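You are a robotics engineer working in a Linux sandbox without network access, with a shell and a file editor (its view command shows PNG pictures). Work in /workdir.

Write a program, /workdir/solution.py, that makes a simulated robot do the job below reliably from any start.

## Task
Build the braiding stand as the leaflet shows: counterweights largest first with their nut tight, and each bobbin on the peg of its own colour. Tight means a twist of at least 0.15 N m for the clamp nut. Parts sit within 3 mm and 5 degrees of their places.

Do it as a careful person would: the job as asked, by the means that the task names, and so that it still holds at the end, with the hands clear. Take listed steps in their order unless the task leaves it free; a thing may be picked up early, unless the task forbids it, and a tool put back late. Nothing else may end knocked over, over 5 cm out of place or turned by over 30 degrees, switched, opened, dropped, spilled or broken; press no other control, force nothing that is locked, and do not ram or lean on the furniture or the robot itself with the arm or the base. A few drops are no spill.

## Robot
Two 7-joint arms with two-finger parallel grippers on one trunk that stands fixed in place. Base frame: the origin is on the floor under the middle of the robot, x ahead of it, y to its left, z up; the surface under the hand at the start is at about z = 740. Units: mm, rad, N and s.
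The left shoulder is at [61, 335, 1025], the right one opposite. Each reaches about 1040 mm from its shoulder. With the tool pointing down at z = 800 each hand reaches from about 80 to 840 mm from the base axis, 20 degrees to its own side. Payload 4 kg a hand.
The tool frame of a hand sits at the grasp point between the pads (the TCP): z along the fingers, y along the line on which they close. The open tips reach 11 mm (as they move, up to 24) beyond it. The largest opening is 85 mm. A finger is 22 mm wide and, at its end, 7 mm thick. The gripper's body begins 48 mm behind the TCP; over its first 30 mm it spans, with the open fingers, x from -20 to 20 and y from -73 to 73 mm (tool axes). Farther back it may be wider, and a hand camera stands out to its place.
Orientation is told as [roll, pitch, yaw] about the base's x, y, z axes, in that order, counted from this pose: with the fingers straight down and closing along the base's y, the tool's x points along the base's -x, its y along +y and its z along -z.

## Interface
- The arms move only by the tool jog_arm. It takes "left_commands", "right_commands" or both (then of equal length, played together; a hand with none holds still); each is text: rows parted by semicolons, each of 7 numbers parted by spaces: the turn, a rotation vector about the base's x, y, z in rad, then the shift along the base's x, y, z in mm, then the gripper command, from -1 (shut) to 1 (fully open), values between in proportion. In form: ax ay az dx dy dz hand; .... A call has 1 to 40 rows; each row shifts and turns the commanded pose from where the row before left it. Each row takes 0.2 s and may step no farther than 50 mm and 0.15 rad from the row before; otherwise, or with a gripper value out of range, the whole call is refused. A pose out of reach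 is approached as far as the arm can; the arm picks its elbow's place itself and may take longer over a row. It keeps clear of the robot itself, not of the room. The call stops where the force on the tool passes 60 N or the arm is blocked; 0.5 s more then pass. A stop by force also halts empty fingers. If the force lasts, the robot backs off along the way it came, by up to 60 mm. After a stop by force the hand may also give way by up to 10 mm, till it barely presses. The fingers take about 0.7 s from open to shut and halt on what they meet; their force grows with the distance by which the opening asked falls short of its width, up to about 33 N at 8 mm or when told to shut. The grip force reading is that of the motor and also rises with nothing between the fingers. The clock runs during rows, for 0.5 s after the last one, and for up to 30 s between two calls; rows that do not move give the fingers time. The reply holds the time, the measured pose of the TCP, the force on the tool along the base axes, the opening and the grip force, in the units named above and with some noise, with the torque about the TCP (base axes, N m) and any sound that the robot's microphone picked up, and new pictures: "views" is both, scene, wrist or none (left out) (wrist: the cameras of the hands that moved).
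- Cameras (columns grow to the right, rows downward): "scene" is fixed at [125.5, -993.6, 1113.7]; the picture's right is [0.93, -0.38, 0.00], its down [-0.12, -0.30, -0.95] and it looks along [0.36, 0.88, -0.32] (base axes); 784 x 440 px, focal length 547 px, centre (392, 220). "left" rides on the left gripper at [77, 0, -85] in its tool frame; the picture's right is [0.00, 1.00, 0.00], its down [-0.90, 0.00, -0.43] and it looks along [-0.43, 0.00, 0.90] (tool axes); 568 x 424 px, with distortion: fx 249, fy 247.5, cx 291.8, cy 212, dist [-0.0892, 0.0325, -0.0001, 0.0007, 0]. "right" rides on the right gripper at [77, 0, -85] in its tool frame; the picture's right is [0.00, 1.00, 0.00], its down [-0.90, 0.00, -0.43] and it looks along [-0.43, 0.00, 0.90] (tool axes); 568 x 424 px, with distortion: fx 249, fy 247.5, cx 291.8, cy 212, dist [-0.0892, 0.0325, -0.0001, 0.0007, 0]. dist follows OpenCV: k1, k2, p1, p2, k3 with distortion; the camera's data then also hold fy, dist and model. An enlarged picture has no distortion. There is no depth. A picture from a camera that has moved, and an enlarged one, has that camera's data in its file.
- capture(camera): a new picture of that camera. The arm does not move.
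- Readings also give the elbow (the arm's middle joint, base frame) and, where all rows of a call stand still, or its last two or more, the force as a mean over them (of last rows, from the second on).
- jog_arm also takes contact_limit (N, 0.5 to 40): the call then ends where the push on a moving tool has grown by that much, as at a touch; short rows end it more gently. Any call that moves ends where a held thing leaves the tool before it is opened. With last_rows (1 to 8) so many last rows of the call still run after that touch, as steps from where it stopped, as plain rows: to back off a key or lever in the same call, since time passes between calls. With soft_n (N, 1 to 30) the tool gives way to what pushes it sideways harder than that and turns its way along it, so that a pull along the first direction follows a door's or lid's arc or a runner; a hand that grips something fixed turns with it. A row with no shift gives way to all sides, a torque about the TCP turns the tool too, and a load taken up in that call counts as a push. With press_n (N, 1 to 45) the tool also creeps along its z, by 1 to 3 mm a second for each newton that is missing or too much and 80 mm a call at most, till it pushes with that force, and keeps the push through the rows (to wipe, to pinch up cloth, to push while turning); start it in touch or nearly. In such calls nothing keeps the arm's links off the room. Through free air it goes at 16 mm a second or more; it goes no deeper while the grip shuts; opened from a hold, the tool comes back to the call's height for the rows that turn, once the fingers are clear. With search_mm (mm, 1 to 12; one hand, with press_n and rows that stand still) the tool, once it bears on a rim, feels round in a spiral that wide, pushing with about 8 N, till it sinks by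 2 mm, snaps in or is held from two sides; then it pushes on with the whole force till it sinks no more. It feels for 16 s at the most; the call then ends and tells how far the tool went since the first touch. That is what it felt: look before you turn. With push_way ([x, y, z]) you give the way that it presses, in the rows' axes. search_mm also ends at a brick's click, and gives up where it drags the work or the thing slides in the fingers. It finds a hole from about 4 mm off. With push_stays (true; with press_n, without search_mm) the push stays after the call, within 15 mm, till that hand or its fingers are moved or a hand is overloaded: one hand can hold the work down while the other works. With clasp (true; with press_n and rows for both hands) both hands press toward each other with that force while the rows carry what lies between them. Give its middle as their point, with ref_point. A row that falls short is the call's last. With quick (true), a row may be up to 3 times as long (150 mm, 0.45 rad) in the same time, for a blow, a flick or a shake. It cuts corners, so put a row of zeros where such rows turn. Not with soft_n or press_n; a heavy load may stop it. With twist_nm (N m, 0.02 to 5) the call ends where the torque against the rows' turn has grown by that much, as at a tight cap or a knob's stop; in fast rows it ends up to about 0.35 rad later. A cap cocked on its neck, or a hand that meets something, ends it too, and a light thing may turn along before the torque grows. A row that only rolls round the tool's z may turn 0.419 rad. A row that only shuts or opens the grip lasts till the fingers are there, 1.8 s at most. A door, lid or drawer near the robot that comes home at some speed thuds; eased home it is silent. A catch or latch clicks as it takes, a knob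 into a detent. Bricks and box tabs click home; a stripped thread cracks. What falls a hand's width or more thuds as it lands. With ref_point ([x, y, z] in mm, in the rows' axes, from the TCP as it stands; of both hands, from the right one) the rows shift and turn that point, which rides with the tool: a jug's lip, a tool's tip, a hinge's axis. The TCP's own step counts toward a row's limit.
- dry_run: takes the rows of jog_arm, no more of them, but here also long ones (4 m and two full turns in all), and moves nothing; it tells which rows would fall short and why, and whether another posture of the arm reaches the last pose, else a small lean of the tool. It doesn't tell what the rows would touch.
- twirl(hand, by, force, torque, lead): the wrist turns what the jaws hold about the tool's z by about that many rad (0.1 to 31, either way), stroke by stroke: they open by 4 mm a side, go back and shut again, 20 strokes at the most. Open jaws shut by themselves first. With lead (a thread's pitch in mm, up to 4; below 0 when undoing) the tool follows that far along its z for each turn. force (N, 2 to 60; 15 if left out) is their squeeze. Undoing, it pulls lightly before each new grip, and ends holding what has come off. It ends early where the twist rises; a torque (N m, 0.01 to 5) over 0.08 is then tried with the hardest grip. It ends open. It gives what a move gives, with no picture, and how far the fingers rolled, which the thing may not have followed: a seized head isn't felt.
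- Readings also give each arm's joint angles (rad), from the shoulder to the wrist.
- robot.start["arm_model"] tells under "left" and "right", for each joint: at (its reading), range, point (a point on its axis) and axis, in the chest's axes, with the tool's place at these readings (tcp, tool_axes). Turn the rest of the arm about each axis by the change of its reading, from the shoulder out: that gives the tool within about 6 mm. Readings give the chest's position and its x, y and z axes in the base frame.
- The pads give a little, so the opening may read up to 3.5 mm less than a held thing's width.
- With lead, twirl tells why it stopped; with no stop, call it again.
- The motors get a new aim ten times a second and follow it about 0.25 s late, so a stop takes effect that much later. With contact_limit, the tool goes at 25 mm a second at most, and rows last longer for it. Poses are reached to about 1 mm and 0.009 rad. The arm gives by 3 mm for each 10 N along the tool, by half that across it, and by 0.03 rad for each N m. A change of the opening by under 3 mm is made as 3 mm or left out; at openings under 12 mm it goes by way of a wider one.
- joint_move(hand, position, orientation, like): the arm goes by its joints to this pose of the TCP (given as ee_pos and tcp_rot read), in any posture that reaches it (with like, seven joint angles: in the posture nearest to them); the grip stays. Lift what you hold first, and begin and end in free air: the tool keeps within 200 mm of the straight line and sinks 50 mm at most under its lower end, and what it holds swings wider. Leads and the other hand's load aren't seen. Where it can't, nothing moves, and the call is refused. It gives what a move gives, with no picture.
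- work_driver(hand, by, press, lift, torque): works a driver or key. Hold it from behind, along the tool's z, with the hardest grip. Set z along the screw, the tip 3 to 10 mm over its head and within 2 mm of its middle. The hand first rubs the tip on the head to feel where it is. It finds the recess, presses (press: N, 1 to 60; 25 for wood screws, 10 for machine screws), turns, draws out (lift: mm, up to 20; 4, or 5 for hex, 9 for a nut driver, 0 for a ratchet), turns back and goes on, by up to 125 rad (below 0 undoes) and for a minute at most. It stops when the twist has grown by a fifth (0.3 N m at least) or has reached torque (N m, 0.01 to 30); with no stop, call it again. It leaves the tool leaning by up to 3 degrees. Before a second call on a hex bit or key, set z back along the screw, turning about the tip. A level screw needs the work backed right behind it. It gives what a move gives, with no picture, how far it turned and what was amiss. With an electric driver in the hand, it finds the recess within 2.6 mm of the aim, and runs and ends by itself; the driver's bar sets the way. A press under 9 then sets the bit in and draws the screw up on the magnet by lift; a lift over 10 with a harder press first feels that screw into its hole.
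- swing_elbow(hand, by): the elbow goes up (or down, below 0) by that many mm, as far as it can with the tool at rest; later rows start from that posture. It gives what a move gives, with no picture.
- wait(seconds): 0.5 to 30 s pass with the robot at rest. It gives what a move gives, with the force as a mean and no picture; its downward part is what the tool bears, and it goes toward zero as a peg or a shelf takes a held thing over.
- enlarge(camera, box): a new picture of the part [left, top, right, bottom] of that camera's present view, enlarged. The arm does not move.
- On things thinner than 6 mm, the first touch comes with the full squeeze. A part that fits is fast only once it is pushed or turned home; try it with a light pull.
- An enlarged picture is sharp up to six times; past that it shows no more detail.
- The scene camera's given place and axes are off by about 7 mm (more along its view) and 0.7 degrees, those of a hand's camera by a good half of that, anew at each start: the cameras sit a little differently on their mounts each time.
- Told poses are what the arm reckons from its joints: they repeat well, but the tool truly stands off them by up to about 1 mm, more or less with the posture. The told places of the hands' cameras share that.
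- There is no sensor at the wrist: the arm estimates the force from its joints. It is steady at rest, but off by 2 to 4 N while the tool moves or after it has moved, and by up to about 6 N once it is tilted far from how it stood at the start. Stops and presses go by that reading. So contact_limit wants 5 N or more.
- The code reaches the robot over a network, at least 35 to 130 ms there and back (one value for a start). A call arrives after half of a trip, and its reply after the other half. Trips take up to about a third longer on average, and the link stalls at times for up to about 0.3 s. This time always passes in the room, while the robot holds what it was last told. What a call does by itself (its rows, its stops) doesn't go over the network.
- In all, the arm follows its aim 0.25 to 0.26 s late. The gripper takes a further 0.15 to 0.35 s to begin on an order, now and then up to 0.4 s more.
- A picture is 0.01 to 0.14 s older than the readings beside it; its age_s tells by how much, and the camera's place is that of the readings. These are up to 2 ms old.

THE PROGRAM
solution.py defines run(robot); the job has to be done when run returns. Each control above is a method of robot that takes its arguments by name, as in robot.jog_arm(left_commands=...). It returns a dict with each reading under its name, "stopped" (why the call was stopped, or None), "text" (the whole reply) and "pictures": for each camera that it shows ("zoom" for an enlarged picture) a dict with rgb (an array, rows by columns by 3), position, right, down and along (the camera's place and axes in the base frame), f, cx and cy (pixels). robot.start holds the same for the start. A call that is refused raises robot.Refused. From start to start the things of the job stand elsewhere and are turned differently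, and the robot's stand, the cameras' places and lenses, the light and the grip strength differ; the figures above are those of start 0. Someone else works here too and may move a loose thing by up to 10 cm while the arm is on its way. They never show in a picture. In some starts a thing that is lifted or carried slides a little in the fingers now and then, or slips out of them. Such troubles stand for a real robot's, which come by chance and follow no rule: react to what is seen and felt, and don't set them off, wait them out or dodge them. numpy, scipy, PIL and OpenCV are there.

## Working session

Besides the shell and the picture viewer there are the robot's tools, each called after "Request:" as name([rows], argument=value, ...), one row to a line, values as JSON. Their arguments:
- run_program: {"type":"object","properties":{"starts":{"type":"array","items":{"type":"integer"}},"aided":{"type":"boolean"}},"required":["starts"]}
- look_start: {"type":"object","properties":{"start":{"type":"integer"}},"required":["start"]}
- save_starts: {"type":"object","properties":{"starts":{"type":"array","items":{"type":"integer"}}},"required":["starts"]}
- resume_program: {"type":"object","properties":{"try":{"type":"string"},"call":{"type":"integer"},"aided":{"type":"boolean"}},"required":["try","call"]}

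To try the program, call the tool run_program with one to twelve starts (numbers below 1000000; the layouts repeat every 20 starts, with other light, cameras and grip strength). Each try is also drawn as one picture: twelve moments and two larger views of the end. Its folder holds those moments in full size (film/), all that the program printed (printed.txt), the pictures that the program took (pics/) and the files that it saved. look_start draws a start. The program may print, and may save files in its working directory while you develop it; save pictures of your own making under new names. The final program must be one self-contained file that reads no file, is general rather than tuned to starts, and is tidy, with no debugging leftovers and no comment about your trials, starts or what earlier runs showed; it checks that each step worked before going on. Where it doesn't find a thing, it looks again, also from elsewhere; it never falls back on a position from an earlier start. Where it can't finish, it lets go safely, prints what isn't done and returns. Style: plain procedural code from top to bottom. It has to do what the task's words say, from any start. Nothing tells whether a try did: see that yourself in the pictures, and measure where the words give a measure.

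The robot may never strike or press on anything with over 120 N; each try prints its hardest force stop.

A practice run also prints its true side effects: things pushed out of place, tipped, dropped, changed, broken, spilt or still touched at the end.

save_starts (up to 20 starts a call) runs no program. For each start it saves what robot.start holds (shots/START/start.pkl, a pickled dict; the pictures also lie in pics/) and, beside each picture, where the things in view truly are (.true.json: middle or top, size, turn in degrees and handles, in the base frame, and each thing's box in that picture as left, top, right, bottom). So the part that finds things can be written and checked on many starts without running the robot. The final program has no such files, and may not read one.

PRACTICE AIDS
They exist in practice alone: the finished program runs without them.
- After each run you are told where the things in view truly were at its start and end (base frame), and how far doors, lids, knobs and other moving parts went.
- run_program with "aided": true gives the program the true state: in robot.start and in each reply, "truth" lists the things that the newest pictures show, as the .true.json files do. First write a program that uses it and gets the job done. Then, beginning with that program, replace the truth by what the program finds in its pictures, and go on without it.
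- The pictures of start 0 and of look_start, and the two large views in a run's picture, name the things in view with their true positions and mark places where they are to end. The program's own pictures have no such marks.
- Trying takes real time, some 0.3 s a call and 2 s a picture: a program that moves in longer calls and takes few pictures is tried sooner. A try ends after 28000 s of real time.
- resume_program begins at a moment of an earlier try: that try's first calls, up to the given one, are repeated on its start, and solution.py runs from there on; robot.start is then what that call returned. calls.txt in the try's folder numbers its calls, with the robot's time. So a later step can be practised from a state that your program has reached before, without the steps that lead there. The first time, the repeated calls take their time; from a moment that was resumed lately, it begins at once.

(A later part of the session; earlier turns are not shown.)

```bash
cd /workdir; cat dev/p3_world.py
```

```text
# ---------------------------------------------------------------- keeping track of the things
def list_jobs():
    """The steps in the leaflet's order. A seat is the place of the part's foot in the base's axes; the entry is how
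    far above it the part meets its rod, peg, hole or legs."""
    jobs = [(kind, kind, kind, (0, 0, 9.0 * k), ROD_HEIGHT - 9.0 * k) for k, kind in enumerate(WEIGHTS)]
    jobs += [("nut", "nut", "nut", (0, 0, 36.0), ROD_HEIGHT - 36.0)]
    jobs += [(f"leg {k + 1}", "leg", "leg", (*place, -TENON), TENON) for k, place in enumerate(LEG_PLACES)]
    jobs += [(f"rail {k + 1}", "rail", "rail", (0, y, LEG_SHOULDER - TENON), HEIGHT["leg"] - LEG_SHOULDER)
             for k, y in enumerate((42.0, -42.0))]
    jobs += [(colour + " bobbin", "bobbin", colour, (*peg_place(colour), 0.3), PEG_HEIGHT) for colour in BOBBIN_ORDER]
    jobs += [("top", "top", "top", (0, 0, HEIGHT["leg"] - TENON - SOCKET), SOCKET)]
    return [dict(zip(("name", "kind", "label", "seat", "entry"), job)) for job in jobs]


def has_gone(view, thing):
    """Whether the picture shows bare table where the thing was last seen."""
    kind = thing["kind"]
    if thing.get("fallen"):
        return False
    if kind == "rack":
        points = patch(-100, 100, -20, 20, RACK_HEIGHT, 20)
    elif kind == "leg":
        points = np.array([(0, 0, z) for z in range(40, 180, 15)])
    else:
        points = part_points(kind) * [0.7, 0.6 if kind == "rail" else 0.7, 0] + (HEIGHT[kind] - 2) * UP
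    points = placed_at([*thing["at"][:2], thing["yaw"]], points)
    if kind == "leg":
        wood, seen = share_at(view, "wood", points)
        return seen > 0.7 and wood < 0.15 and np.linalg.norm(view["origin"] - thing["at"]) < 500
    table, seen = share_at(view, "table", points)
    return seen > 0.7 and table > 0.5


def note_sightings(view):
    """Brings the list of loose things up to date with a picture."""
    things = [thing for thing in WORLD["loose"] if not has_gone(view, thing)]
    for part in find_parts(view):
        kind, weight = part["kind"], part["score"] ** 4
        votes = {kind: weight}
        if kind == "bobbin":
            colours = thread_votes(view, part["at"])
            votes = {colour: weight * (0.03 + count / (sum(colours.values()) + 8)) for colour, count in colours.items()}
        part["sharpness"] = weight / np.linalg.norm(view["origin"] - part["at"])
        near = {"top": 70, "rack": 60}.get(kind, 20)
        same = [thing for thing in things if apart(thing["at"], part["at"]) < near
                and (thing["kind"] == kind or not {kind, thing["kind"]} & {"top", "rack", "leg"})]
        if any(thing.get("fallen") and covers(thing, part["at"]) for thing in things):
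            continue
        if not same:
            things.append({**part, "votes": votes})
            continue
        for label, vote in votes.items():
            same[0]["votes"][label] = same[0]["votes"].get(label, 0) + vote
        if part["sharpness"] > same[0]["sharpness"]:
            same[0].update(part, yaw=same[0]["yaw"] if kind == "top" else part["yaw"])
    WORLD["loose"] = things


def share_out():
    """Gives each open step the loose thing that fits it best; returns the pairs."""
    jobs, things = WORLD["jobs"], WORLD["loose"]
    votes = np.array([[thing["votes"].get(job["label"], 0) for thing in things] for job in jobs])
    votes = votes.reshape(len(jobs), len(things))
    pairs = [(jobs[i], things[k]) for i, k in zip(*linear_sum_assignment(-np.sqrt(votes))) if votes[i, k] > 0.015]
    for job, thing in pairs:
        thing["kind"] = job["kind"]
    return pairs


def forget(thing):
    WORLD["loose"] = [other for other in WORLD["loose"] if other is not thing]


def axes_of(thing):
    """A thing's axes: it leans toward its yaw."""
    return turn_z(thing["yaw"]) @ turn_y(thing["lean"])


def seat_of(job):
    return {"kind": job["kind"], "at": on_base(*job["seat"]), "yaw": WORLD["base"][3], "lean": 0.0,
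            "entry": job["entry"], "seated": True}


def columns_of(thing):
    """A thing as upright cylinders (x, y, radius, top)."""
    kind, at, axes = thing["kind"], thing["at"], axes_of(thing)
    if kind == "rack":
        return [(*(at + x * axes[:, 0])[:2], 29, at[2] + RACK_HEIGHT) for x in np.linspace(-85, 85, 7)]
    if kind == "rail":
        return [(*place[:2], 14, place[2]) for place in at + np.linspace([-36, 0, 14], [36, 0, 14], 7) @ axes.T]
    if thing["lean"]:
        middles = at + np.linspace(0, HEIGHT[kind], 2 + int(HEIGHT[kind] / 12))[:, None] * axes[:, 2]
        return [(*place[:2], RADIUS[kind], place[2] + RADIUS[kind]) for place in middles]
    if kind == "leg":
        return [(*at[:2], 10, at[2] + LEG_SHOULDER), (*at[:2], 7, at[2] + HEIGHT[kind])]
    return [(*at[:2], RADIUS[kind], at[2] + HEIGHT[kind])]


def covers(thing, place):
    return any(apart(column, place) < column[2] + 8 for column in columns_of(thing))


def sure_things():
    """The loose things that are surely there."""
    wanted = [thing for _, thing in share_out()]
    return [thing for thing in WORLD["loose"] if thing["score"] > 0.65 or any(thing is other for other in wanted)]


def obstacles(but=None):
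    """Everything that stands on the table, but for one loose thing and the leaflet, as upright cylinders."""
    x, y, deck, _ = WORLD["base"]
    columns = [(x, y, BASE_RADIUS, deck), (x, y, 3, deck + ROD_HEIGHT)]
    columns += [(*on_base(*peg_place(colour))[:2], 4, deck + PEG_HEIGHT) for colour in PATCHES]
    for thing in [seat_of(job) for job in WORLD["built"]] + sure_things():
        columns += columns_of(thing) if thing is not but else []
    return np.array(columns)


# ---------------------------------------------------------------- planning
# A pose is (x, y, z, yaw, tilt). The yaw counts on through whole turns, as the wrist does.
def raised(pose, height):
    return pose + [0, 0, height, 0, 0]


def all_axes(poses):
    return Rotation.from_euler("ZY", poses[:, 3:], degrees=True).as_matrix() @ TOOL_DOWN


def clearance(points, poses, columns):
    """For each pose, the least distance between these points of the tool and the cylinders or the leaflet; it is
    below zero, too, where they would dip into the table."""
    cloud = (poses[:, None, :3] + points @ all_axes(poses).transpose(0, 2, 1)).astype(np.float32)
    low, high = cloud.min(1), cloud.max(1)
    least = np.where(low[:, 2] > WORLD["table"] - 4, 40.0, -5.0)
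    for x, y, radius, top in columns:
        near = (low[:, 2] < top + 40) & (np.maximum(low[:, :2] - (x, y), (x, y) - high[:, :2]).max(1) < radius + 40)
        part = cloud[near]
        gaps = np.maximum(np.hypot(part[..., 0] - x, part[..., 1] - y) - radius, part[..., 2] - top)
        least[near] = np.minimum(least[near], gaps.min(1))
    if WORLD["leaflet"] is not None:
        x, y, yaw = WORLD["leaflet"]
        back, across, up = np.moveaxis((cloud - [x, y, WORLD["table"]]) @ turn_z(yaw), 2, 0)
        sine, cosine = heading(LEAFLET_LEAN)[1::-1]
        gaps = np.max([up * cosine - back * sine, abs(across) - LEAFLET_HALF_WIDTH, up - LEAFLET_LENGTH * sine - 3], 0)
        least = np.minimum(least, gaps.min(1) - 6)
    return least


def middle_yaw(hand, place):
    """The tool's yaw at this place with the wrist in the middle of its range."""
    return bearing(np.asarray(place)[..., :3].T - SHOULDER[hand].reshape((3,) + (1,) * (np.ndim(place) - 1))) + 180


def strain(hand, poses):
    """For each pose, a cost that grows as the arm nears a limit; infinite beyond it."""
    fingers = all_axes(poses)[:, :, 2]
    wrist = poses[:, :3] - WRIST_BACK * fingers
    length = np.linalg.norm(wrist - SHOULDER[hand], axis=1)
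    ahead = (wrist - SHOULDER[hand]) / length[:, None]
    above = UP - ahead * ahead[:, 2:]
    above /= np.linalg.norm(above, axis=1, keepdims=True)
    cosine = np.clip((length ** 2 + FOREARM ** 2 - UPPER_ARM ** 2) / (2 * length * FOREARM), -1, 1)[:, None]
    bend = np.arccos(((cosine * ahead - np.sqrt(1 - cosine ** 2) * above) * fingers).sum(1).clip(-1, 1))
    lean = np.arccos(ahead[:, 2]) - np.arcsin(FOREARM / UPPER_ARM * np.sqrt(1 - cosine[:, 0] ** 2))
    twist = abs(poses[:, 3] - middle_yaw(hand, wrist))
    cost = (12 * ramp(length, 690, 727) ** 2 + 12 * ramp(length, 340, 285) ** 2 + 12 * ramp(bend, 0.6, 0.3) ** 2
            + 12 * ramp(bend, 1.75, 1.97) ** 2 + 12 * ramp(twist, 110, 175) ** 2
            + 20 * ramp(lean, 0.25, 0) + 20 * ramp(-SIDE[hand] * poses[:, 1], 60, 330))
    within = (length < 727) & (length > 285) & (bend > 0.3) & (bend < 1.97) & (twist < 175)
    return np.where(within & (poses[:, 4] > LEAST_TILT - 2) & (poses[:, 4] < MOST_TILT + 2), cost, np.inf)


def grip_width(kind):
    return {"top": 60.5, "leg": 14.0}.get(kind, 2 * RADIUS[kind])


def open_gap(kind):
    return grip_width(kind) + 14


def tcp_offset(kind, tilt, point, tips):
    """Where the TCP is when the tilted fingers pass a point and end at the height of tips."""
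    sine, cosine = heading(tilt)[1::-1]
    return point + np.array([sine, 0, cosine]) * (tip_reach(grip_width(kind)) - (point[2] - tips) / cosine)


def upright_grasps(kind, seated):
    """The ways to grip an upright part: the tool's tilt and offset against it, the turns about it, and a cost."""
    tilts = [0] if kind == "nut" and seated else [0, 4, -4, 8, -8, 14, -14, 20, 26, 32, 39, 46, 53, 60]
    places = {"nut": [(0, 0, 4, 0)], "leg": [(0, 0, 138, 0), (0, 0, 150, 6)],
              "top": [(0, 49.5, 2, 0), (0, -49.5, 2, 0)],
              "rail": [(0, 0, 1.5, 0), (6, 0, 1.5, 3), (-6, 0, 1.5, 3)],
              "bobbin": [(0, 0, 4, 0), (0, 0, 14, 3), (0, 0, 24, 9)]}.get(kind, [(0, 0, 1.2, 0)])
    turns = np.arange(0, 360, 180.0 if kind == "rail" else 5.0)
    for tilt, (ahead, aside, lowest, cost) in itertools.product(tilts, places):
        tips = lowest + 11 * abs(np.sin(np.radians(tilt)))
        point = np.array([ahead, aside, max(tips, (tips + HEIGHT[kind]) / 2)])
        yield {"tilt": tilt, "offset": tcp_offset(kind, tilt, point, tips), "turns": turns, "height": point[2],
               "cost": cost + 0.6 * abs(tilt)}


def fallen_grasps(kind, thing):
    """The same for a part that lies or leans: the fingers close across its axis."""
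    heights = {"leg": (135.0, 120.0, 155.0), "nut": (11.0,)}.get(kind, (HEIGHT[kind] / 2,))
    floor = HEIGHT[kind] / 2 * heading(thing["lean"])[0] - depth_below(kind, thing["lean"])
    tilts = (0, 15, -15, 30, -30, -38, 40, 52, 60)
    for turn, tilt, height, depth in itertools.product((0, 180), tilts, heights, (12, 5)):
        lean = thing["lean"] * heading(turn)[0]
        point, (sine, cosine) = turn_y(lean)[:, 2] * height, heading(tilt)[1::-1]
        tips = max(floor + 1.5 + 11 * abs(sine), point[2] - depth * cosine)
        yield {"tilt": tilt - lean, "offset": turn_y(-lean) @ tcp_offset(kind, tilt, point, tips),
               "turns": np.array([turn]), "height": height,
               "cost": 0.1 * abs(tilt) + 5 * ramp(tilt, -30, -40) + 12 - depth + 0.2 * abs(height - heights[0])}


def pose_costs(hand, kind, poses, level, rise, columns):
    """What each pose costs in room and reach, with the fingers open round a part that stands at this level."""
    costs = (strain(hand, poses) + strain(hand, raised(poses, rise))) / 2
    good = np.isfinite(costs)
    if good.any():
        higher = columns[columns[:, 3] > min(level + 1, poses[:, 2].min() - 20)]
        room = clearance(hand_points(open_gap(kind), 9), poses[good], higher)
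        costs[good] += np.where(room > 1.0, 60 * ramp(room, 14, 0) ** 2, np.inf)
    return costs


def grasp_costs(hand, grasp, thing, turns, rise, columns):
    """The tool's poses for a grasp at each turn against the thing's yaw, and what each costs."""
    middle = middle_yaw(hand, thing["at"])
    yaws, leans = middle + wrap(thing["yaw"] + turns - middle), thing["lean"] * np.cos(np.radians(turns))
    places = thing["at"] + Rotation.from_euler("ZY", np.c_[yaws, leans], degrees=True).apply(grasp["offset"])
    poses = np.c_[places, yaws, grasp["tilt"] + leans]
    return poses, pose_costs(hand, thing["kind"], poses, thing["at"][2], rise, columns)


def lift_height(kind):
    return 24 + SLACK[kind]


def hover_height(goal):
    """How far above its goal a part is brought, and looked at, before it is lowered."""
    return goal["entry"] + HOVER + SLACK[goal["kind"]]


def grip_on(thing, position, axes):
    """A thing's place in the frame of a tool that grips it; the pads square it to themselves."""
    part = axes.T @ axes_of(thing)
    square = Rotation.align_vectors([part[:, 2] * [1, 0, 1]], [part[:, 2]])[0].as_matrix()
    return {"kind": thing["kind"], "foot": (thing["at"] - position) @ axes, "axes": square @ part, "looks": None}


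def best_grasp(thing, goal, hands, columns):
    """The cheapest grasp, with the poses in which it picks the thing up and puts it at the goal, or None."""
    kind, best = thing["kind"], {"cost": np.inf}
    grasps = fallen_grasps(kind, thing) if thing["lean"] else upright_grasps(kind, goal["seated"])
    turns = np.arange(0, 360, 180.0 if kind == "rail" or goal["lean"] else 5.0)
    for grasp, hand in itertools.product(sorted(grasps, key=lambda grasp: grasp["cost"]), hands):
        if grasp["cost"] > best["cost"]:
            break
        puts, put_costs = grasp_costs(hand, grasp, goal, turns, hover_height(goal), columns)
        if grasp["cost"] + put_costs.min() >= best["cost"]:
            continue
        picks, pick_costs = grasp_costs(hand, grasp, thing, grasp["turns"], LOOK_HEIGHT, columns)
        change = abs(picks - pose_now(hand)) @ [0.01, 0.01, 0, 0.02, 0.1]
        pick_costs += change + 6 * ramp(change, 0.3, 0.8)
        costs = grasp["cost"] + pick_costs[:, None] + put_costs + 0.015 * abs(picks[:, None, 3] - puts[:, 3])
        if kind == "top" and goal["seated"]:
            costs[wrap(grasp["turns"][:, None] - turns, 180) != 0] = np.inf
        i, k = np.unravel_index(costs.argmin(), costs.shape)
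        if costs[i, k] < best["cost"]:
            best = {"hand": hand, "grasp": grasp, "pick": picks[i], "put": puts[k], "cost": costs[i, k], "goal": goal}
    return best if "hand" in best else None


def plan_move(thing, goal, hands=tuple(SIDE)):
    """The best way for one hand to take a loose thing to a goal, or None."""
    columns = obstacles(thing)
    while plan := best_grasp(thing, goal, hands, columns):
        held = grip_on(thing, plan["pick"][:3], tool_axes(*plan["pick"][3:]))
        start, end = raised(plan["pick"], lift_height(held["kind"])), raised(plan["put"], hover_height(goal))
        if plan_route(plan["hand"], start, end, grip_width(held["kind"]), held, columns):
            return plan
        hands = [hand for hand in hands if hand != plan["hand"]]
    return None


def table_goals(kind, lean, yaw, columns):
    """Free places on the table where a part may be set down, upright or lying, the handiest first."""
    spots = np.array([(x, y, WORLD["table"]) for x in np.arange(290, 640, 20.0) for y in np.arange(-480, 481, 20.0)])
    room = (np.linalg.norm(spots[:, None, :2] - columns[:, :2], axis=2) - columns[:, 2]).min(1)
    room -= max(RADIUS[kind], 47 * (kind == "rail"), HEIGHT[kind] / 2 * bool(lean))
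    costs = 0.4 * abs(spots[:, 1]) + 0.3 * abs(spots[:, 0] - 400) - 4 * np.minimum(room, 60)
    costs[room < 5] = np.inf
    offset = RADIUS[kind] * UP - HEIGHT[kind] / 2 * heading(yaw) if lean else 0
    goals = []
    while len(goals) < 6 and np.isfinite(costs.min()):
        spot = spots[costs.argmin()]
        goals.append({"kind": kind, "at": spot + offset, "yaw": yaw, "lean": lean, "entry": 12.0, "seated": False})
        costs[np.linalg.norm(spots - spot, axis=1) < 70] = np.inf
    return goals


def plan_step(job, things):
    """How to bring one of the things to its seat or, failing that, to a stop on the table on the way there."""
    kind, seat = job["kind"], seat_of(job)
    things = [thing for thing in things if thing.get("fallen")][:1] or things
    plan, thing = None, things[0]
    if not thing["lean"] or kind == "leg":
        plans = [(plan_move(other, seat), other) for other in things]
        plan, thing = min(plans, key=lambda pair: pair[0]["cost"] if pair[0] else np.inf)
        if plan and (plan["cost"] < 75 or kind == "leg" or thing.get("set down")):
            return plan, thing
    for lean, yaw in [(0.0, 0.0)] * (kind != "leg") + [(90.0, yaw) for yaw in (180.0, 120.0, 240.0) if thing["lean"]]:
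        for stop in table_goals(kind, lean, yaw, obstacles(thing)):
            first = plan_move(thing, stop)
            if first and thing["lean"] and kind != "leg":
                return first, thing
            second = first and plan_move(stop, seat)
            if second and (plan is None or max(first["cost"], second["cost"]) + 25 < plan["cost"]):
                return first, thing
            if second:
                break
    if plan is None:
        raise Trouble(f"no hand can bring the {job['name']} to its place")
    return plan, thing


def carried_points(gap, held):
    """Points on a hand and on what it holds, be that in its place or slid down."""
    if held is None:
        return hand_points(gap, 12)
    part = part_points(held["kind"])
    slid = part[part[:, 2] == 0] - SLACK[held["kind"]] * UP
    return np.vstack([hand_points(gap, 12), held["foot"] + np.vstack([part, slid]) @ held["axes"].T])


def way_size(change):
    """How far apart two poses are, a degree counting for 1.6 mm."""
    return np.hypot(np.linalg.norm(change[..., :3], axis=-1), 1.6 * np.linalg.norm(change[..., 3:], axis=-1))


def possible_ways(hand, start, goal):
    """Ways between two poses: straight, over the things at several levels, drawn in, and round the base."""
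    def at(place, level, share):
        return np.array([*place[:2], level, *(start + share * (goal - start))[3:]])

    def drawn_in(pose, pull):
        inward = np.array([440, SIDE[hand] * 150]) - pose[:2]
        return pose[:2] + inward * min(1, pull / (np.linalg.norm(inward) + 1e-6))

    def from_base(radius, angle):
        return WORLD["base"][:2] + radius * heading(angle)[:2]

    ways = [[start, goal]]
    for rise in (0, 25, 50, 90, 140, 200, 270):
        level = max(start[2], goal[2]) + rise
        up, over = at(start, level, 0), at(goal, level, 1)
        for first, last in itertools.product((0, 70, 160, 280), repeat=2):
            middle = [at(drawn_in(start, first), level, 0), at(drawn_in(goal, last), level, 1)]
            ways.append([start, *middle, goal])
            if first or last:
                ways += [[start, up, *middle, over, goal], [start, raised(start, 25), *middle, raised(goal, 25), goal]]
        outside = [from_base(max(185, apart(end, WORLD["base"])), bearing(end[:2] - WORLD["base"][:2]))
                   for end in (start, goal)]
        detours = [[at(from_base(radius, angle), level, 0.5)] for radius in (190, 260) for angle in range(60, 301, 30)]
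        for vias in [[]] + detours if rise < 100 else []:
            ways.append([start, up, at(outside[0], level, 0), *vias, at(outside[1], level, 1), over, goal])
    return [np.array(way) for way in ways]


def plan_route(hand, start, goal, gap, held, columns):
    """The corners of a short way that keeps clear of the things, within reach, and low with a load; or None."""
    def effort(way):
        heights = np.maximum((way[1:, 2] + way[:-1, 2]) / 2 - max(start[2], goal[2]), 0)
        return (way_size(np.diff(way, axis=0)) * (1 + (held is not None) * heights / 100)).sum()

    points, ends = carried_points(gap, held), np.array([start, goal])
    end_room, best, best_cost = clearance(points, ends, columns), None, np.inf
    for way in sorted(possible_ways(hand, start, goal), key=effort):
        if effort(way) > best_cost:
            break
        poses = np.vstack([np.linspace(a, b, 2 + int(way_size(b - a) / 14))[1:] for a, b in zip(way, way[1:])])
        needed = np.minimum((end_room - 3 + 0.1 * way_size(poses[:, None] - ends)).min(1), 3)
        cost = effort(way) + strain(hand, poses[min(2, len(poses) - 1):]).mean() * 5
        for share in range(min(3, len(poses))):
            if cost < best_cost:
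                room = clearance(points, poses[share::3], columns)
                cost += 100 * (ramp(room, 24, 0) ** 2).sum() if (room > needed[share::3]).all() else np.inf
        if cost < best_cost:
            best, best_cost = way, cost
    return None if best is None else [b for a, b in zip(best, best[1:]) if way_size(b - a) > 0.01] or [goal]


def best_look(place, distance, earlier=()):
    """A hand and a pose in which its camera has a place in clear sight, from another side than in earlier views."""
    columns, sight, options = obstacles(), turn_y(-14)[:, 2], []
    for hand, length in itertools.product(SIDE, (distance, distance + 60, distance + 140)):
        poses = np.array([(0, 0, 0, middle_yaw(hand, place) + twist, tilt)
                          for twist in range(-150, 151, 30) for tilt in (-15, 0, 15, 30, 45)], float)
        poses[:, :3] = place - all_axes(poses) @ (CAMERA_AT + length * sight)
        line = CAMERA_AT + np.linspace(0, length - 40, 25)[:, None] * sight
        costs = strain(hand, poses) + 0.2 * length + 0.01 * way_size(poses - pose_now(hand)) + 0.1 * abs(poses[:, 4])
        costs += 40 * ramp(clearance(line, poses, columns[columns[:, 3] > place[2] + 10]), 20, 0)
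        costs[clearance(hand_points(85, 12), poses, columns) < 15] = np.inf
        for view in earlier:
            before = (place - view["origin"]) / np.linalg.norm(place - view["origin"])
            costs += 70 * ramp(all_axes(poses) @ sight @ before, 0.7, 1.0) + 10 * (hand != view["hand"])
        options.append((costs.min(), hand, poses[costs.argmin()]))
    cost, hand, pose = min(options, key=lambda option: option[0])
    if not np.isfinite(cost):
        raise Trouble(f"no hand can look at {np.round(place)}")
    return hand, pose
```

```bash
cd /workdir; cat dev/p4_motion.py
```

```text
# ---------------------------------------------------------------- moving
def noted(reply):
    WORLD["reply"] = reply
    return reply


def tool_now(hand):
    return measured_tool(WORLD["reply"], hand)


def pose_now(hand):
    position, axes = tool_now(hand)
    roll = np.degrees(WORLD["reply"][hand + "_joint angles"][6])
    about = middle_yaw(hand, position - WRIST_BACK * axes[:, 2]) - SIDE[hand] * roll
    yaw = about + wrap(bearing(axes[:, 1]) - 90 - about)
    return np.array([*position, yaw, np.degrees(np.arctan2(-axes[:, 2] @ heading(yaw), -axes[2, 2]))])


def rows_through(hand, corners, step, turn_step=8.2):
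    """Rows (turn and shift) from where the tool stands through these poses, with a pause at each corner."""
    start, axes, rows = pose_now(hand), tool_now(hand)[1], []
    askew = Rotation.from_matrix(axes @ tool_axes(*start[3:]).T).as_rotvec()
    for corner in corners:
        change = corner - start
        turn = np.hypot(*change[3:]) + np.degrees(np.linalg.norm(askew))
        count = 1 + int(max(np.linalg.norm(change[:3]) / step, turn / turn_step))
        rows += [np.zeros(6)] if rows else []
        for share in np.arange(1, count + 1) / count:
            ahead = Rotation.from_rotvec(askew * (1 - share)).as_matrix() @ tool_axes(*(start + share * change)[3:])
            rows.append(np.r_[Rotation.from_matrix(ahead @ axes.T).as_rotvec(), change[:3] / count])
            axes = ahead
        start, askew = corner, np.zeros(3)
    return rows


def commands(hand, rows):
    grip = ARM[hand]["gap"] / 42.5 - 1
    return {hand + "_commands": "; ".join(" ".join(f"{value:.5f}" for value in (*row, grip)) for row in rows)}


def play(robot, hand, rows, views="none", **options):
    """Plays rows with the hand's present grip, up to the first stop; returns the last reply."""
    for first in range(0, len(rows), 40):
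        reply = noted(robot.jog_arm(**commands(hand, rows[first:first + 40]), **options,
                                    views=views if first + 40 >= len(rows) else "none"))
        if reply["stopped"]:
            break
    held = ARM[hand]["held"]
    if held is not None and reply[hand + "_finger_gap"] < grip_width(held["kind"]) - 6:
        ARM[hand]["held"], WORLD["last seen"] = None, tool_now(hand)[0]
        raise Trouble(f"the {held['kind']} has left the fingers")
    return reply


def move(robot, hand, corners, step=48.0, rest=0, **options):
    """Moves through poses and checks that the tool got there."""
    step = step if ARM[hand]["held"] is None else min(step, 24.0)
    for way in (corners, corners[-1:]):
        reply = play(robot, hand, rows_through(hand, way, step) + [np.zeros(6)] * rest, **options)
        miss = pose_now(hand) - corners[-1]
        distance = np.linalg.norm(miss[:3])
        if not reply["stopped"] and distance < 6 and abs(wrap(miss[3:])).max() < 5:
            return reply
        if reply["stopped"] or distance > 30:
            break
    raise Trouble(f"the {hand} arm stopped {distance:.0f} mm short: {reply['stopped']}")


def shift(robot, hand, by, step=25.0, **options):
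    """Shifts the tool without turning it."""
    count = 1 + int(np.linalg.norm(by) / step)
    return play(robot, hand, [np.r_[0, 0, 0, np.divide(by, count)]] * count + [np.zeros(6)], **options)


def set_gap(robot, hand, gap, views="none"):
    """Opens or shuts the fingers and returns the opening that they reach."""
    ARM[hand]["gap"] = gap
    return play(robot, hand, [np.zeros(6)], views)[hand + "_finger_gap"]


def settle_arm(robot, hand, pose):
    """Takes the arm by its joints to a pose in free air, with the elbow up and the wrist unwound."""
    middle = middle_yaw(hand, pose)
    first, last = -SIDE[hand] * np.radians([middle - 180, pose[3] - middle])
    like = [first - 0.15, 0.4, -0.25, 1.3, 0.1, 1.4, last]
    orientation = Rotation.from_matrix(tool_axes(*pose[3:]) @ TOOL_DOWN).as_euler("xyz")
    noted(robot.joint_move(hand=hand, position=list(pose[:3]), orientation=list(orientation), like=like))


def is_twisted(hand):
    """Whether the elbow has wandered so far round that a joint may soon meet its end."""
    angles = WORLD["reply"][hand + "_joint angles"]
    return angles[1] < -0.05 or abs(angles[2]) > 1.35


def falls_short(robot, hand, corners):
    reply = robot.dry_run(**commands(hand, rows_through(hand, corners, 250, 50)[:40]))
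    return bool(reply.get(hand + " hand would fall short"))


def route_to(hand, goal):
    way = plan_route(hand, pose_now(hand), goal, WORLD["reply"][hand + "_finger_gap"], ARM[hand]["held"], obstacles())
    if way is None:
        raise Trouble(f"the {hand} arm has no free way to {np.round(goal[:3])}")
    return way


def park(robot, hand):
    """Takes a hand out of the other's way and sets its arm straight."""
    if np.linalg.norm(pose_now(hand) - HOME[hand]) > 30:
        way = route_to(hand, HOME[hand])
        if falls_short(robot, hand, way):
            noted(robot.swing_elbow(hand=hand, by=150))
        move(robot, hand, way)
    if is_twisted(hand):
        settle_arm(robot, hand, HOME[hand])


def make_room(robot, hand):
    """Gets a hand ready for work: the other one aside and its own arm straight."""
    park(robot, OTHER[hand])
    if is_twisted(hand):
        park(robot, hand)


def travel(robot, hand, pose, onward=()):
    """Goes to a pose round the things in the way, in a posture that reaches the onward poses too."""
    way = route_to(hand, pose)
    if falls_short(robot, hand, [*way, *onward]):
        noted(robot.swing_elbow(hand=hand, by=150))
        if falls_short(robot, hand, [*way, *onward]):
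            park(robot, hand)
            settle_arm(robot, hand, HOME[hand])
            way = route_to(hand, pose)
    move(robot, hand, way)


def picture_of(reply, hand):
    return make_view(reply, hand, reply["pictures"][hand])


def look_from(robot, hand, pose, onward=()):
    """Goes to a pose and takes a picture there with the hand's camera; empty fingers open out of its sight."""
    if ARM[hand]["held"] is None:
        make_room(robot, hand)
    travel(robot, hand, pose, onward)
    set_gap(robot, hand, 85.0 if ARM[hand]["held"] is None else 0.0, "wrist")
    return picture_of(WORLD["reply"], hand)


def glance_from(robot, hand, pose):
    """The same, straight through free air."""
    return picture_of(move(robot, hand, [pose], rest=2, views="wrist"), hand)


# ---------------------------------------------------------------- looking round
def calibration_poses(hand):
    """Four poses that look at the base from all round."""
    poses = []
    for twist, tilt in ((-140, -10), (-60, 14), (30, 18), (115, -5)):
        yaw = middle_yaw(hand, WORLD["base"]) - SIDE[hand] * twist
        pose = np.array([*(WORLD["base"][:3] - tool_axes(yaw, tilt) @ [-17, 0, 184]), yaw, tilt])
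        pose[2] = max(pose[2], WORLD["table"] + 215)
        while not strain(hand, pose[None])[0] < 25 and pose[0] > 300:
            pose[:2] += 5 * heading(middle_yaw(hand, pose))[:2]
        poses.append(pose)
    return poses


def calibrate(hand, views):
    """Finds how the hand's camera sits on its mount, together with the base's pose."""
    guess = [*WORLD["base"][:2], WORLD["table"] + BASE_HEIGHT, WORLD["base"][3], 0, 0, 0, 0, 0, 0]
    numbers, on_edge, _ = fit_outline(views, lambda numbers, _: base_outline(numbers[:4]), guess,
                                      [30, 30, 0.02, 10, 8, 8, 8, 12, 12, 12], (14, 9, 6, 4, 2.5),
                                      lambda numbers, view: mounted(view, numbers[4:]))
    if on_edge < 0.6:
        raise Trouble(f"the {hand} camera's pictures do not fit the base")
    WORLD["base"] = numbers[:4]
    ARM[hand].update(mount=numbers[4:], calibrated=True)


def survey_pose(hand, x, y, tilt):
    place = np.array([x, SIDE[hand] * y, WORLD["table"] + 345])
    return np.array([*place, 180 + SIDE[hand] * 8, tilt])


def survey(robot):
    """Unwinds both arms, finds the base, calibrates both cameras on it and lists what lies on the table."""
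    views = []
    for hand in SIDE:
        play(robot, hand, rows_through(hand, [raised(pose_now(hand), WORLD["table"] + 360 - pose_now(hand)[2])], 48))
    for hand in sorted(SIDE, key=lambda hand: -abs(pose_now(hand)[1])):
        settle_arm(robot, hand, HOME[hand])
    for hand in SIDE:
        views += [glance_from(robot, hand, survey_pose(hand, *spot)) for spot in SURVEY_SPOTS[:2]]
        move(robot, hand, [HOME[hand]])
    WORLD["base"] = find_base(views)
    for hand, spot in [(hand, spot) for spot in SURVEY_SPOTS[2:] for hand in SIDE]:
        if WORLD["base"] is None:
            views.append(glance_from(robot, hand, survey_pose(hand, *spot)))
            move(robot, hand, [HOME[hand]])
            WORLD["base"] = find_base(views)
    if WORLD["base"] is None:
        raise Trouble("the base is not in sight")
    for hand in SIDE:
        poses = calibration_poses(hand)
        move(robot, hand, [raised(poses[0], 60)])
        views += [glance_from(robot, hand, pose) for pose in poses]
        move(robot, hand, [raised(poses[-1], 40), HOME[hand]])
        settle_arm(robot, hand, HOME[hand])
        calibrate(hand, [view for view in views if view["hand"] == hand])
    views = [picture_of(view["reply"], view["hand"]) for view in views]
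    WORLD["leaflet"] = find_leaflet(views)
    for view in views:
        note_sightings(view)


def known_things():
    return [seat_of(job) for job in WORLD["built"]] + sure_things()


def seek_fallen(robot, job, view):
    """Looks closely, from two sides, at what a wide view shows of a part that may have fallen; notes it if it is."""
    for place in stray_places(unexplained(view, job, known_things()), job):
        views = []
        for _ in range(3):
            views.append(unexplained(look_from(robot, *best_look(place, 215, views)), job, known_things()))
            if len(views) == 1:
                place = min(stray_places(views[0], job) or [place], key=lambda other: apart(other, place))
                continue
            thing = fit_fallen(views, job["kind"], place)
            if thing["score"] > 0.6:
                break
        if thing["score"] > 0.45:
            WORLD["loose"] = [other for other in WORLD["loose"] if other["score"] > 0.65 or not covers(thing, other["at"])]
            WORLD["loose"].append({**thing, "sharpness": np.inf, "votes": {job["label"]: 2.0}, "fallen": True})
            return


def loose_parts(robot, job):
    """The loose things that may serve for a step. While one is missing, it is sought where it was last seen, and then
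    all over the table."""
    def found():
        return [thing for other, thing in share_out() if other["label"] == job["label"]]

    needed, views = sum(other["label"] == job["label"] for other in WORLD["jobs"]), []
    spots = [(hand, survey_pose(hand, *spot)) for spot in SURVEY_SPOTS for hand in SIDE]
    for spot in [None, None] * (WORLD["last seen"] is not None) + spots:
        if len(found()) >= needed:
            break
        spot = spot or best_look(np.array([*WORLD["last seen"][:2], WORLD["table"] + 20]), 300, views)
        views.append(look_from(robot, *spot))
        note_sightings(views[-1])
        if len(found()) < needed:
            seek_fallen(robot, job, views[-1])
    if not found():
        raise Trouble(f"the {job['name']} is not in sight")
    return found()
```

```bash
cd /workdir; cat dev/p5_skills.py
```

```text
# ---------------------------------------------------------------- taking a part
def measure_loose(view, thing):
    """Measures an upright loose thing in a close picture; tells whether it is there."""
    kind = thing["kind"]
    turn = {"top": (90, 3), "nut": (15, 5), "rail": (6, 3)}.get(kind, (0, 1))
    reach = 16.5 if kind == "top" else 7.5
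    stages = [([reach, reach, 0, 0, 0, 0], [1.5] * 6), ([1.5, 1.5, 0, 0, 0, turn[0]], [1.5] * 5 + [turn[1]]),
              ([1, 1, 0, 0, 0, turn[0] and 2], [0.5] * 5 + [1])]
    lean = 1.0 if kind == "leg" else 0.03
    foot, axes, on_edge = fit_part(view, kind, thing["at"], turn_z(thing["yaw"]), stages, [3, 3, 0.03, lean, lean, 5])
    if on_edge < 0.55:
        return False
    middle = foot + (165 if kind == "leg" else 0) * axes[:, 2]
    thing.update(at=np.array([*middle[:2], thing["at"][2]]), yaw=bearing(axes[:, 0]))
    return True


def approach(robot, job):
    """Brings a hand over the part and measures it there, again if it has moved; returns the plan and the part."""
    for _ in range(6):
        plan, thing = plan_step(job, loose_parts(robot, job))
        hand = plan["hand"]
        view = look_from(robot, hand, raised(plan["pick"], LOOK_HEIGHT), [plan["pick"]])
        WORLD["last seen"] = thing["at"]
        note_sightings(view)
        if not any(other is thing and step["label"] == job["label"] for step, other in share_out()):
            continue
        if thing["lean"]:
            return plan, thing
        if not measure_loose(view, thing) and not thing.get("fallen"):
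            forget(thing)
            seek_fallen(robot, job, view)
            continue
        plan = plan_move(thing, plan["goal"], [hand])
        if plan and (abs(plan["pick"] - pose_now(hand)) < [25, 25, np.inf, 25, 9]).all():
            return plan, thing
    raise Trouble(f"the {job['name']} is not where it seemed to be")


def line_up(robot, hand, point, place, tolerance):
    """Shifts the tool till a point that rides with it is at a place, correcting what the joints leave over."""
    for gain in (1, 0.8, 0.6, 0.6, 0.5):
        position, axes = tool_now(hand)
        miss = place - position - axes @ point
        if np.hypot(*miss[:2]) < tolerance and abs(miss[2]) < 1.2:
            return
        if shift(robot, hand, gain * miss)["stopped"]:
            raise Trouble(f"the {hand} hand is blocked")


def check_colour(view, job, thing):
    """Makes sure, from close by, that the bobbin between the fingers has the colour that the step asks for."""
    votes = thread_votes(view, thing["at"])
    colour = max(votes, key=votes.get)
    if votes[colour] > 2 * votes[job["label"]] + 10:
        WORLD["loose"].append({**thing, "votes": {colour: 5.0}})
        raise Trouble(f"the bobbin that looked {job['label']} is {colour}")


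def grip(robot, job, plan, thing):
    """Brings the open fingers down round the part and shuts them on it."""
    hand, kind, pose, grasp = plan["hand"], job["kind"], plan["pick"], plan["grasp"]
    ARM[hand]["gap"] = open_gap(kind)
    over = 2 * RADIUS[kind] + 8 if thing["lean"] else HEIGHT[kind] - grasp["height"] + 28
    above = raised(pose, min(LOOK_HEIGHT, over))
    move(robot, hand, [above], step=25.0)
    line_up(robot, hand, np.zeros(3), above[:3], 0.8)
    forget(thing)
    move(robot, hand, [pose], step=5.0, contact_limit=10)
    gap = set_gap(robot, hand, 0.0, "wrist")
    if not -4.5 < gap - grip_width(kind) < 3:
        raise Trouble(f"the fingers shut to {gap:.1f} mm on the {job['name']}")
    view = picture_of(WORLD["reply"], hand)
    if kind == "bobbin" and not thing["lean"]:
        check_colour(view, job, thing)
    ARM[hand]["held"] = {**grip_on(thing, *tool_now(hand)), "height": grasp["height"]}
    ARM[hand]["held"]["foot"][1] = -grasp["offset"][1]
    if not thing["lean"]:
        learn_grip(view)


def pick_up(robot, job):
    """Grips the part for a step and lifts it; returns the plan for it."""
    plan, thing = approach(robot, job)
    grip(robot, job, plan, thing)
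    move(robot, plan["hand"], [raised(plan["pick"], lift_height(job["kind"]))], step=8.0)
    return plan


# ---------------------------------------------------------------- the part in the fingers
def held_part(hand):
    position, axes = tool_now(hand)
    held = ARM[hand]["held"]
    return held["kind"], position + axes @ held["foot"], axes @ held["axes"]


def fit_held(view, foot, axes, stages=(([0] * 6, [1] * 6),), free=True):
    """Fits the held part's outline in a picture; the guess and the result are in the tool's frame."""
    held, (position, tool) = ARM[view["hand"]]["held"], view["tool"]
    kind, give = held["kind"], 5 if free else 0.03
    spread = [5, 2, give, give, give, 3] if kind == "top" else [5, 1, give, 0.1, give, 1 if kind == "rail" else 10]
    foot, axes, on_edge = fit_part(view, kind, position + tool @ foot, tool @ axes, stages, spread, held["height"])
    return (foot - position) @ tool, tool.T @ axes, on_edge


def learn_grip(view):
    """Notes where the part sits in the fingers, and how it looks there, while it still stands where it stood."""
    held = ARM[view["hand"]]["held"]
    turn = {"nut": 15, "top": 4.5, "rail": 3}.get(held["kind"], 0)
    stages = [([3, 0, 0, 0, 0, turn], [0.5] * 5 + [1.5])]
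    foot, axes, on_edge = fit_held(view, held["foot"], held["axes"], stages, False)
    if on_edge > 0.45:
        held.update(foot=foot, axes=axes)
    held["looks"] = fit_held(view, held["foot"], held["axes"])


def looks_the_same(view):
    """Whether the held part shows in a picture as it did before."""
    held = ARM[view["hand"]]["held"]
    if held["looks"] is None:
        return False
    before, now = held["looks"], fit_held(view, *held["looks"][:2])
    turn = np.degrees(Rotation.from_matrix(now[1] @ before[1].T).as_rotvec())
    first, second = [foot + held["height"] * axes[:, 2] - CAMERA_AT for foot, axes, _ in (before, now)]
    across = np.linalg.norm(np.cross(second, first)) / np.linalg.norm(first)
    return now[2] > before[2] - 0.2 and across < 0.6 and abs(turn[1]) < (1.2 if held["kind"] == "leg" else 3)


def match_slid(view, job):
    """Seeks the held part where it may have slid and swung between the pads: its foot, axes and how well it fits."""
    held, (position, tool) = ARM[view["hand"]]["held"], view["tool"]
    kind, pivot = held["kind"], held["foot"] + held["height"] * held["axes"][:, 2]

    def slid(numbers):
        axes = Rotation.from_rotvec(np.radians(numbers[:, 2:]) * [0, 1, 0]).as_matrix() @ held["axes"]
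        shifts = numbers[:, :2] @ np.array([np.cross(tool[2], [0, 1, 0]), -tool[2]])
        return pivot + shifts - held["height"] * axes[:, :, 2], axes

    def poses_of(numbers):
        feet, axes = slid(numbers)
        return position + (feet + HEIGHT[kind] / 2 * axes[:, :, 2]) @ tool.T, tool @ axes

    swing = 30 if kind == "leg" else 50
    numbers, score = match_shape([unexplained(view, job, known_things())], kind, poses_of, [-14, -8, -swing],
                                 [14, SLACK[kind] + 6, swing])
    (foot,), (axes,) = slid(numbers[None])
    return foot, axes, score


def measure_held(view, job):
    """Brings the part's place in the fingers up to date; tells whether its outline is plain to see there."""
    if looks_the_same(view):
        return True
    held = ARM[view["hand"]]["held"]
    guesses = [match_slid(view, job), (held["foot"], held["axes"])]
    stages = [([2, 0, 4, 0, 3, 0], [1] * 6), ([0.5, 0, 1, 0, 0.5, 0], [0.5] * 4 + [0.25] * 2)]
    fit = max((fit_held(view, *guess[:2], stages) for guess in guesses), key=lambda fit: fit[2])
    if fit[2] > 0.6:
        held.update(foot=fit[0], axes=fit[1], looks=fit)
    elif guesses[0][2] > 0.3:
        held.update(foot=guesses[0][0], axes=guesses[0][1], looks=None)
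    return fit[2] > 0.6


def holding_pose(hand, goal, near):
    """The roomiest pose of the tool, with a yaw near the given one, that has the held part at the goal."""
    held = ARM[hand]["held"]
    tilt = np.degrees(np.arctan2(held["axes"][0, 2], -held["axes"][2, 2]))
    yaws = near + np.arange(-240, 241, 5.0)
    if goal["lean"] or goal["seated"] and held["kind"] in ("rail", "top"):
        spin = 0 if goal["lean"] else bearing(tool_axes(0, tilt) @ held["axes"][:, 0])
        yaws = near + wrap(goal["yaw"] - spin - near, 180) + np.array([-180, 0, 180])
    tilts = tilt + goal["lean"] * np.cos(np.radians(yaws - goal["yaw"]))
    poses = np.c_[np.zeros((len(yaws), 3)), yaws, tilts.clip(LEAST_TILT, MOST_TILT)]
    poses[:, :3] = goal["at"] - all_axes(poses) @ held["foot"]
    costs = pose_costs(hand, held["kind"], poses, goal["at"][2], hover_height(goal), obstacles())
    costs += 0.3 * abs(yaws - near) + 3 * abs(tilts - poses[:, 4])
    return poses[costs.argmin()] if np.isfinite(costs.min()) else None


def bring_over(robot, job, hand, goal, near):
    """Carries the held part to above a goal and looks at it there; returns the picture."""
    pose = holding_pose(hand, goal, near)
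    if pose is None:
        raise Trouble(f"the {hand} hand has no room to put the {job['name']} down")
    return look_from(robot, hand, raised(pose, hover_height(goal)), [pose])


# ---------------------------------------------------------------- putting a part in its place
def lower(robot, hand, level):
    """Lowers the held part toward a level till it meets something; returns how far above the level its foot ends."""
    shift(robot, hand, (level - 7 - held_part(hand)[1][2]) * UP, 3.0, contact_limit=7)
    return held_part(hand)[1][2] - level


def insert(robot, hand, job, pose, offset):
    """Lines the held part up over its seat and slides it down; tells whether it went in."""
    held, seat, entry = ARM[hand]["held"], seat_of(job), job["entry"]
    allowed = {"nut": entry - 3.0, "leg": 6.5, "bobbin": 4.0, "rail": 4.0}.get(job["kind"], 2.5)
    move(robot, hand, [raised(pose, entry + 7)], step=10.0)
    line_up(robot, hand, held["foot"], seat["at"] + turn_z(pose[3]) @ [*offset, entry + 4], 0.35)
    left = lower(robot, hand, seat["at"][2])
    for width in (2, 3):
        if allowed < left < entry - 4 and job["kind"] != "leg":
            play(robot, hand, [np.zeros(6)] * 2, press_n=8, search_mm=width, push_way=[0, 0, -1])
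            left = lower(robot, hand, seat["at"][2])
    if left > allowed and abs(left - entry) < 7:
        # The touch tells the part's height in the fingers, which the camera cannot tell along its line of sight.
        sight = held["foot"] - CAMERA_AT
        held["foot"] = held["foot"] + sight * (entry - left) / (tool_now(hand)[1] @ sight)[2]
    if left > allowed:
        shift(robot, hand, (entry + 10 - left) * UP, 8.0)
    return left <= allowed


def let_go(robot, hand, kind, rise):
    """Opens the fingers a little and draws the hand up; returns the picture from there."""
    ARM[hand]["held"], WORLD["last seen"] = None, tool_now(hand)[0]
    set_gap(robot, hand, open_gap(kind) - 3)
    return picture_of(move(robot, hand, [raised(pose_now(hand), rise)], step=15.0, rest=2, views="wrist"), hand)


def tighten(robot, hand, job):
    """Runs the nut down its thread till it is tight on the weights."""
    foot, ARM[hand]["held"] = ARM[hand]["held"]["foot"], None
    for _ in range(6):
        stop = noted(robot.twirl(hand=hand, by=31, force=15, torque=0.25, lead=1.0))["stopped"]
        if stop:
            break
    position, axes = tool_now(hand)
    left = (position + axes @ foot - seat_of(job)["at"])[2]
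    if "torque asked for" not in str(stop) or left > 4:
        raise Trouble(f"the nut is not tight on the weights: it is {left:.1f} mm above them, and the stop was: {stop}")


def is_seated(view, job, height=0.0):
    """Whether a picture shows the part on its seat, or this much above it."""
    seat = seat_of(job)
    stages = [([1.5, 1.5, 0, 0, 0, 15 * (job["kind"] == "nut")], [0.75] * 5 + [3])]
    foot, _, on_edge = fit_part(view, job["kind"], seat["at"] + height * UP, axes_of(seat), stages,
                                [2, 2, 0.03, 0.5, 0.5, 3])
    return on_edge > 0.5 and apart(foot, seat["at"]) < 2.5


def leave_seated(robot, hand, job):
    """Tightens the part if it is the nut, lets go of it and checks that it sits on its seat."""
    if job["kind"] == "nut":
        tighten(robot, hand, job)
    rise = {"leg": 60, "top": 45, "rail": 45}.get(job["kind"], max(job["entry"], 35) + HOVER)
    if not is_seated(let_go(robot, hand, job["kind"], rise), job):
        raise Trouble(f"the {job['name']} does not show on its seat")


def put_in(robot, job, hand, near):
    """Takes the held part to its seat and leaves it there. It is looked at anew before each try."""
    leg = job["kind"] == "leg"
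    offsets = [(0, 0), (0, 0), (1, 0), (-1, 0), (0, 1), (0, -1), (2, 0), (-2, 0), (1, 1), (-1, -1), (1, -1), (-1, 1)]
    for offset in np.array(offsets[:12 if leg else 6]) * (1.1 if leg else 1.7):
        view = bring_over(robot, job, hand, seat_of(job), near)
        if not measure_held(view, job):
            raise Trouble(f"the {job['name']} has slid askew in the fingers")
        if not refit_base(view, held_part(hand)):
            raise Trouble("the base is not where it was")
        pose = holding_pose(hand, seat_of(job), pose_now(hand)[3])
        if pose is None or abs(pose - pose_now(hand))[3:].max() > (40 if leg else 10):
            raise Trouble(f"the {job['name']} has swung round in the fingers")
        near = pose[3]
        if abs(pose - pose_now(hand))[3:].max() > 3:
            travel(robot, hand, raised(pose, job["entry"] + HOVER))
        if insert(robot, hand, job, pose, offset):
            return leave_seated(robot, hand, job)
    raise Trouble(f"the {job['name']} does not go in")


def set_down(robot, job, hand, goal, near):
    """Stands or lays the held part on the table. A leg that the hand cannot turn level turns between the pads."""
    measure_held(bring_over(robot, job, hand, goal, near), job)
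    pose = holding_pose(hand, goal, pose_now(hand)[3])
    if pose is not None:
        travel(robot, hand, raised(pose, goal["entry"]))
    position, axes = tool_now(hand)
    lowest = (position + hand_points(grip_width(job["kind"]), 12) @ axes.T)[:, 2].min()
    shift(robot, hand, (WORLD["table"] - 3 - lowest) * UP, 4.0, contact_limit=20 if goal["lean"] else 7)
    kind, foot, axes = held_part(hand)
    let_go(robot, hand, kind, LOOK_HEIGHT)
    if not goal["lean"]:
        WORLD["loose"].append({**goal, "at": np.array([*foot[:2], WORLD["table"]]), "yaw": bearing(axes[:, 0]),
                               "score": 1.0, "sharpness": 0.0, "votes": {job["label"]: 2.0}, "set down": True})


# ---------------------------------------------------------------- after a mishap
def free_hand(robot, job, hand):
    """Sets down what a hand holds, or opens it, and draws it up out of the things."""
    if ARM[hand]["held"] is None:
        if pose_now(hand)[2] < WORLD["table"] + 240:
            set_gap(robot, hand, max(open_gap(job["kind"]) - 3, WORLD["reply"][hand + "_finger_gap"]))
            shift(robot, hand, 50 * UP, 15.0)
        return
    kind, foot, _ = held_part(hand)
    seat, columns = seat_of(job), obstacles()
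    level = seat["at"][2] + job["entry"] if apart(foot, seat["at"]) < 40 else WORLD["table"] + 15
    shift(robot, hand, max(level + HOVER - foot[2], 0) * UP, 8.0)
    for lean, yaw in [(90.0, yaw) for yaw in (180.0, 120.0, 240.0)] if kind == "leg" else [(0.0, 0.0)]:
        for goal in table_goals(kind, lean, yaw, columns):
            pose = holding_pose(hand, goal, pose_now(hand)[3])
            if pose is not None and plan_route(hand, pose_now(hand), raised(pose, hover_height(goal)),
                                               grip_width(kind), ARM[hand]["held"], columns):
                return set_down(robot, job, hand, goal, pose[3])
    raise Trouble(f"there is no place to set the {job['name']} down")


def find_base_again(robot):
    """Looks for the base round its old place, and then all over the table."""
    views = []
    for spot in [None, None] + [(hand, survey_pose(hand, *spot)) for spot in SURVEY_SPOTS for hand in SIDE]:
        views.append(look_from(robot, *(spot or best_look(WORLD["base"][:3], 380, views))))
        before, WORLD["base"] = WORLD["base"], find_base(views)
        if WORLD["base"] is not None and refit_base(views[-1], spans=(12, 8, 5, 2.5)):
            return
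        WORLD["base"] = before
    raise Trouble("the base is not in sight")


def is_done_after_all(robot, job):
    """Checks where the base stands, and whether the part has come to its seat; a nut on the rod is tightened."""
    seat = seat_of(job)
    view = look_from(robot, *best_look(seat["at"] + HEIGHT[job["kind"]] * UP, 180))
    if not refit_base(view):
        find_base_again(robot)
        view = look_from(robot, *best_look(seat_of(job)["at"] + HEIGHT[job["kind"]] * UP, 180))
    if job["kind"] != "nut":
        return is_seated(view, job)
    for height in (0.0, 3.0, 6.0):
        nut = {**seat_of(job), "at": seat_of(job)["at"] + height * UP}
        plan = is_seated(view, job, height) and plan_move(nut, seat_of(job))
        if plan:
            look_from(robot, plan["hand"], raised(plan["pick"], LOOK_HEIGHT), [plan["pick"]])
            grip(robot, job, plan, nut)
            leave_seated(robot, plan["hand"], job)
            return True
    return False


# ---------------------------------------------------------------- the job
def begin(robot):
    """Gets to know the table; tells whether that worked."""
    WORLD.update({"reply": robot.start, "table": TABLE, "jobs": list_jobs(), "built": [], "last seen": None})
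    for _ in range(3):
        WORLD.update(base=None, leaflet=None, loose=[])
        for hand in SIDE:
            ARM[hand] = {"mount": np.zeros(6), "calibrated": False, "gap": 85.0, "held": None}
        try:
            survey(robot)
            return True
        except (Trouble, robot.Refused) as trouble:
            print(f"Looking round: {trouble}")
    return False


def do_step(robot, job):
    """Brings one part to its seat, going on after mishaps; tells whether it got there."""
    began, upset = WORLD["reply"]["t"], False
    for _ in range(14):
        try:
            if upset:
                for hand in SIDE:
                    free_hand(robot, job, hand)
                if is_done_after_all(robot, job):
                    return True
            if WORLD["reply"]["t"] > began + 1000:
                break
            upset, plan = False, pick_up(robot, job)
            if plan["goal"]["seated"]:
                put_in(robot, job, plan["hand"], plan["put"][3])
                return True
            set_down(robot, job, plan["hand"], plan["goal"], plan["put"][3])
        except (Trouble, robot.Refused) as trouble:
            print(f"{job['name']}: {trouble}")
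            upset = True
    return False


def stand_clear(robot):
    """Lowers and lets go of anything that is still held, and takes both hands away from the work."""
    for hand in sorted(SIDE, key=lambda hand: abs(pose_now(hand)[1])):
        try:
            if ARM[hand]["held"] is not None:
                lower(robot, hand, WORLD["table"])
                let_go(robot, hand, ARM[hand]["held"]["kind"], LOOK_HEIGHT)
            park(robot, hand)
        except (Trouble, robot.Refused) as trouble:
            print(f"Standing clear: {trouble}")


def run(robot):
    if begin(robot):
        while WORLD["jobs"] and do_step(robot, WORLD["jobs"][0]):
            WORLD["built"].append(WORLD["jobs"].pop(0))
        stand_clear(robot)
    names = [job["name"] for job in WORLD["jobs"]]
    print("Not done: " + ", ".join(names) if names else "The braiding stand is built.")
```

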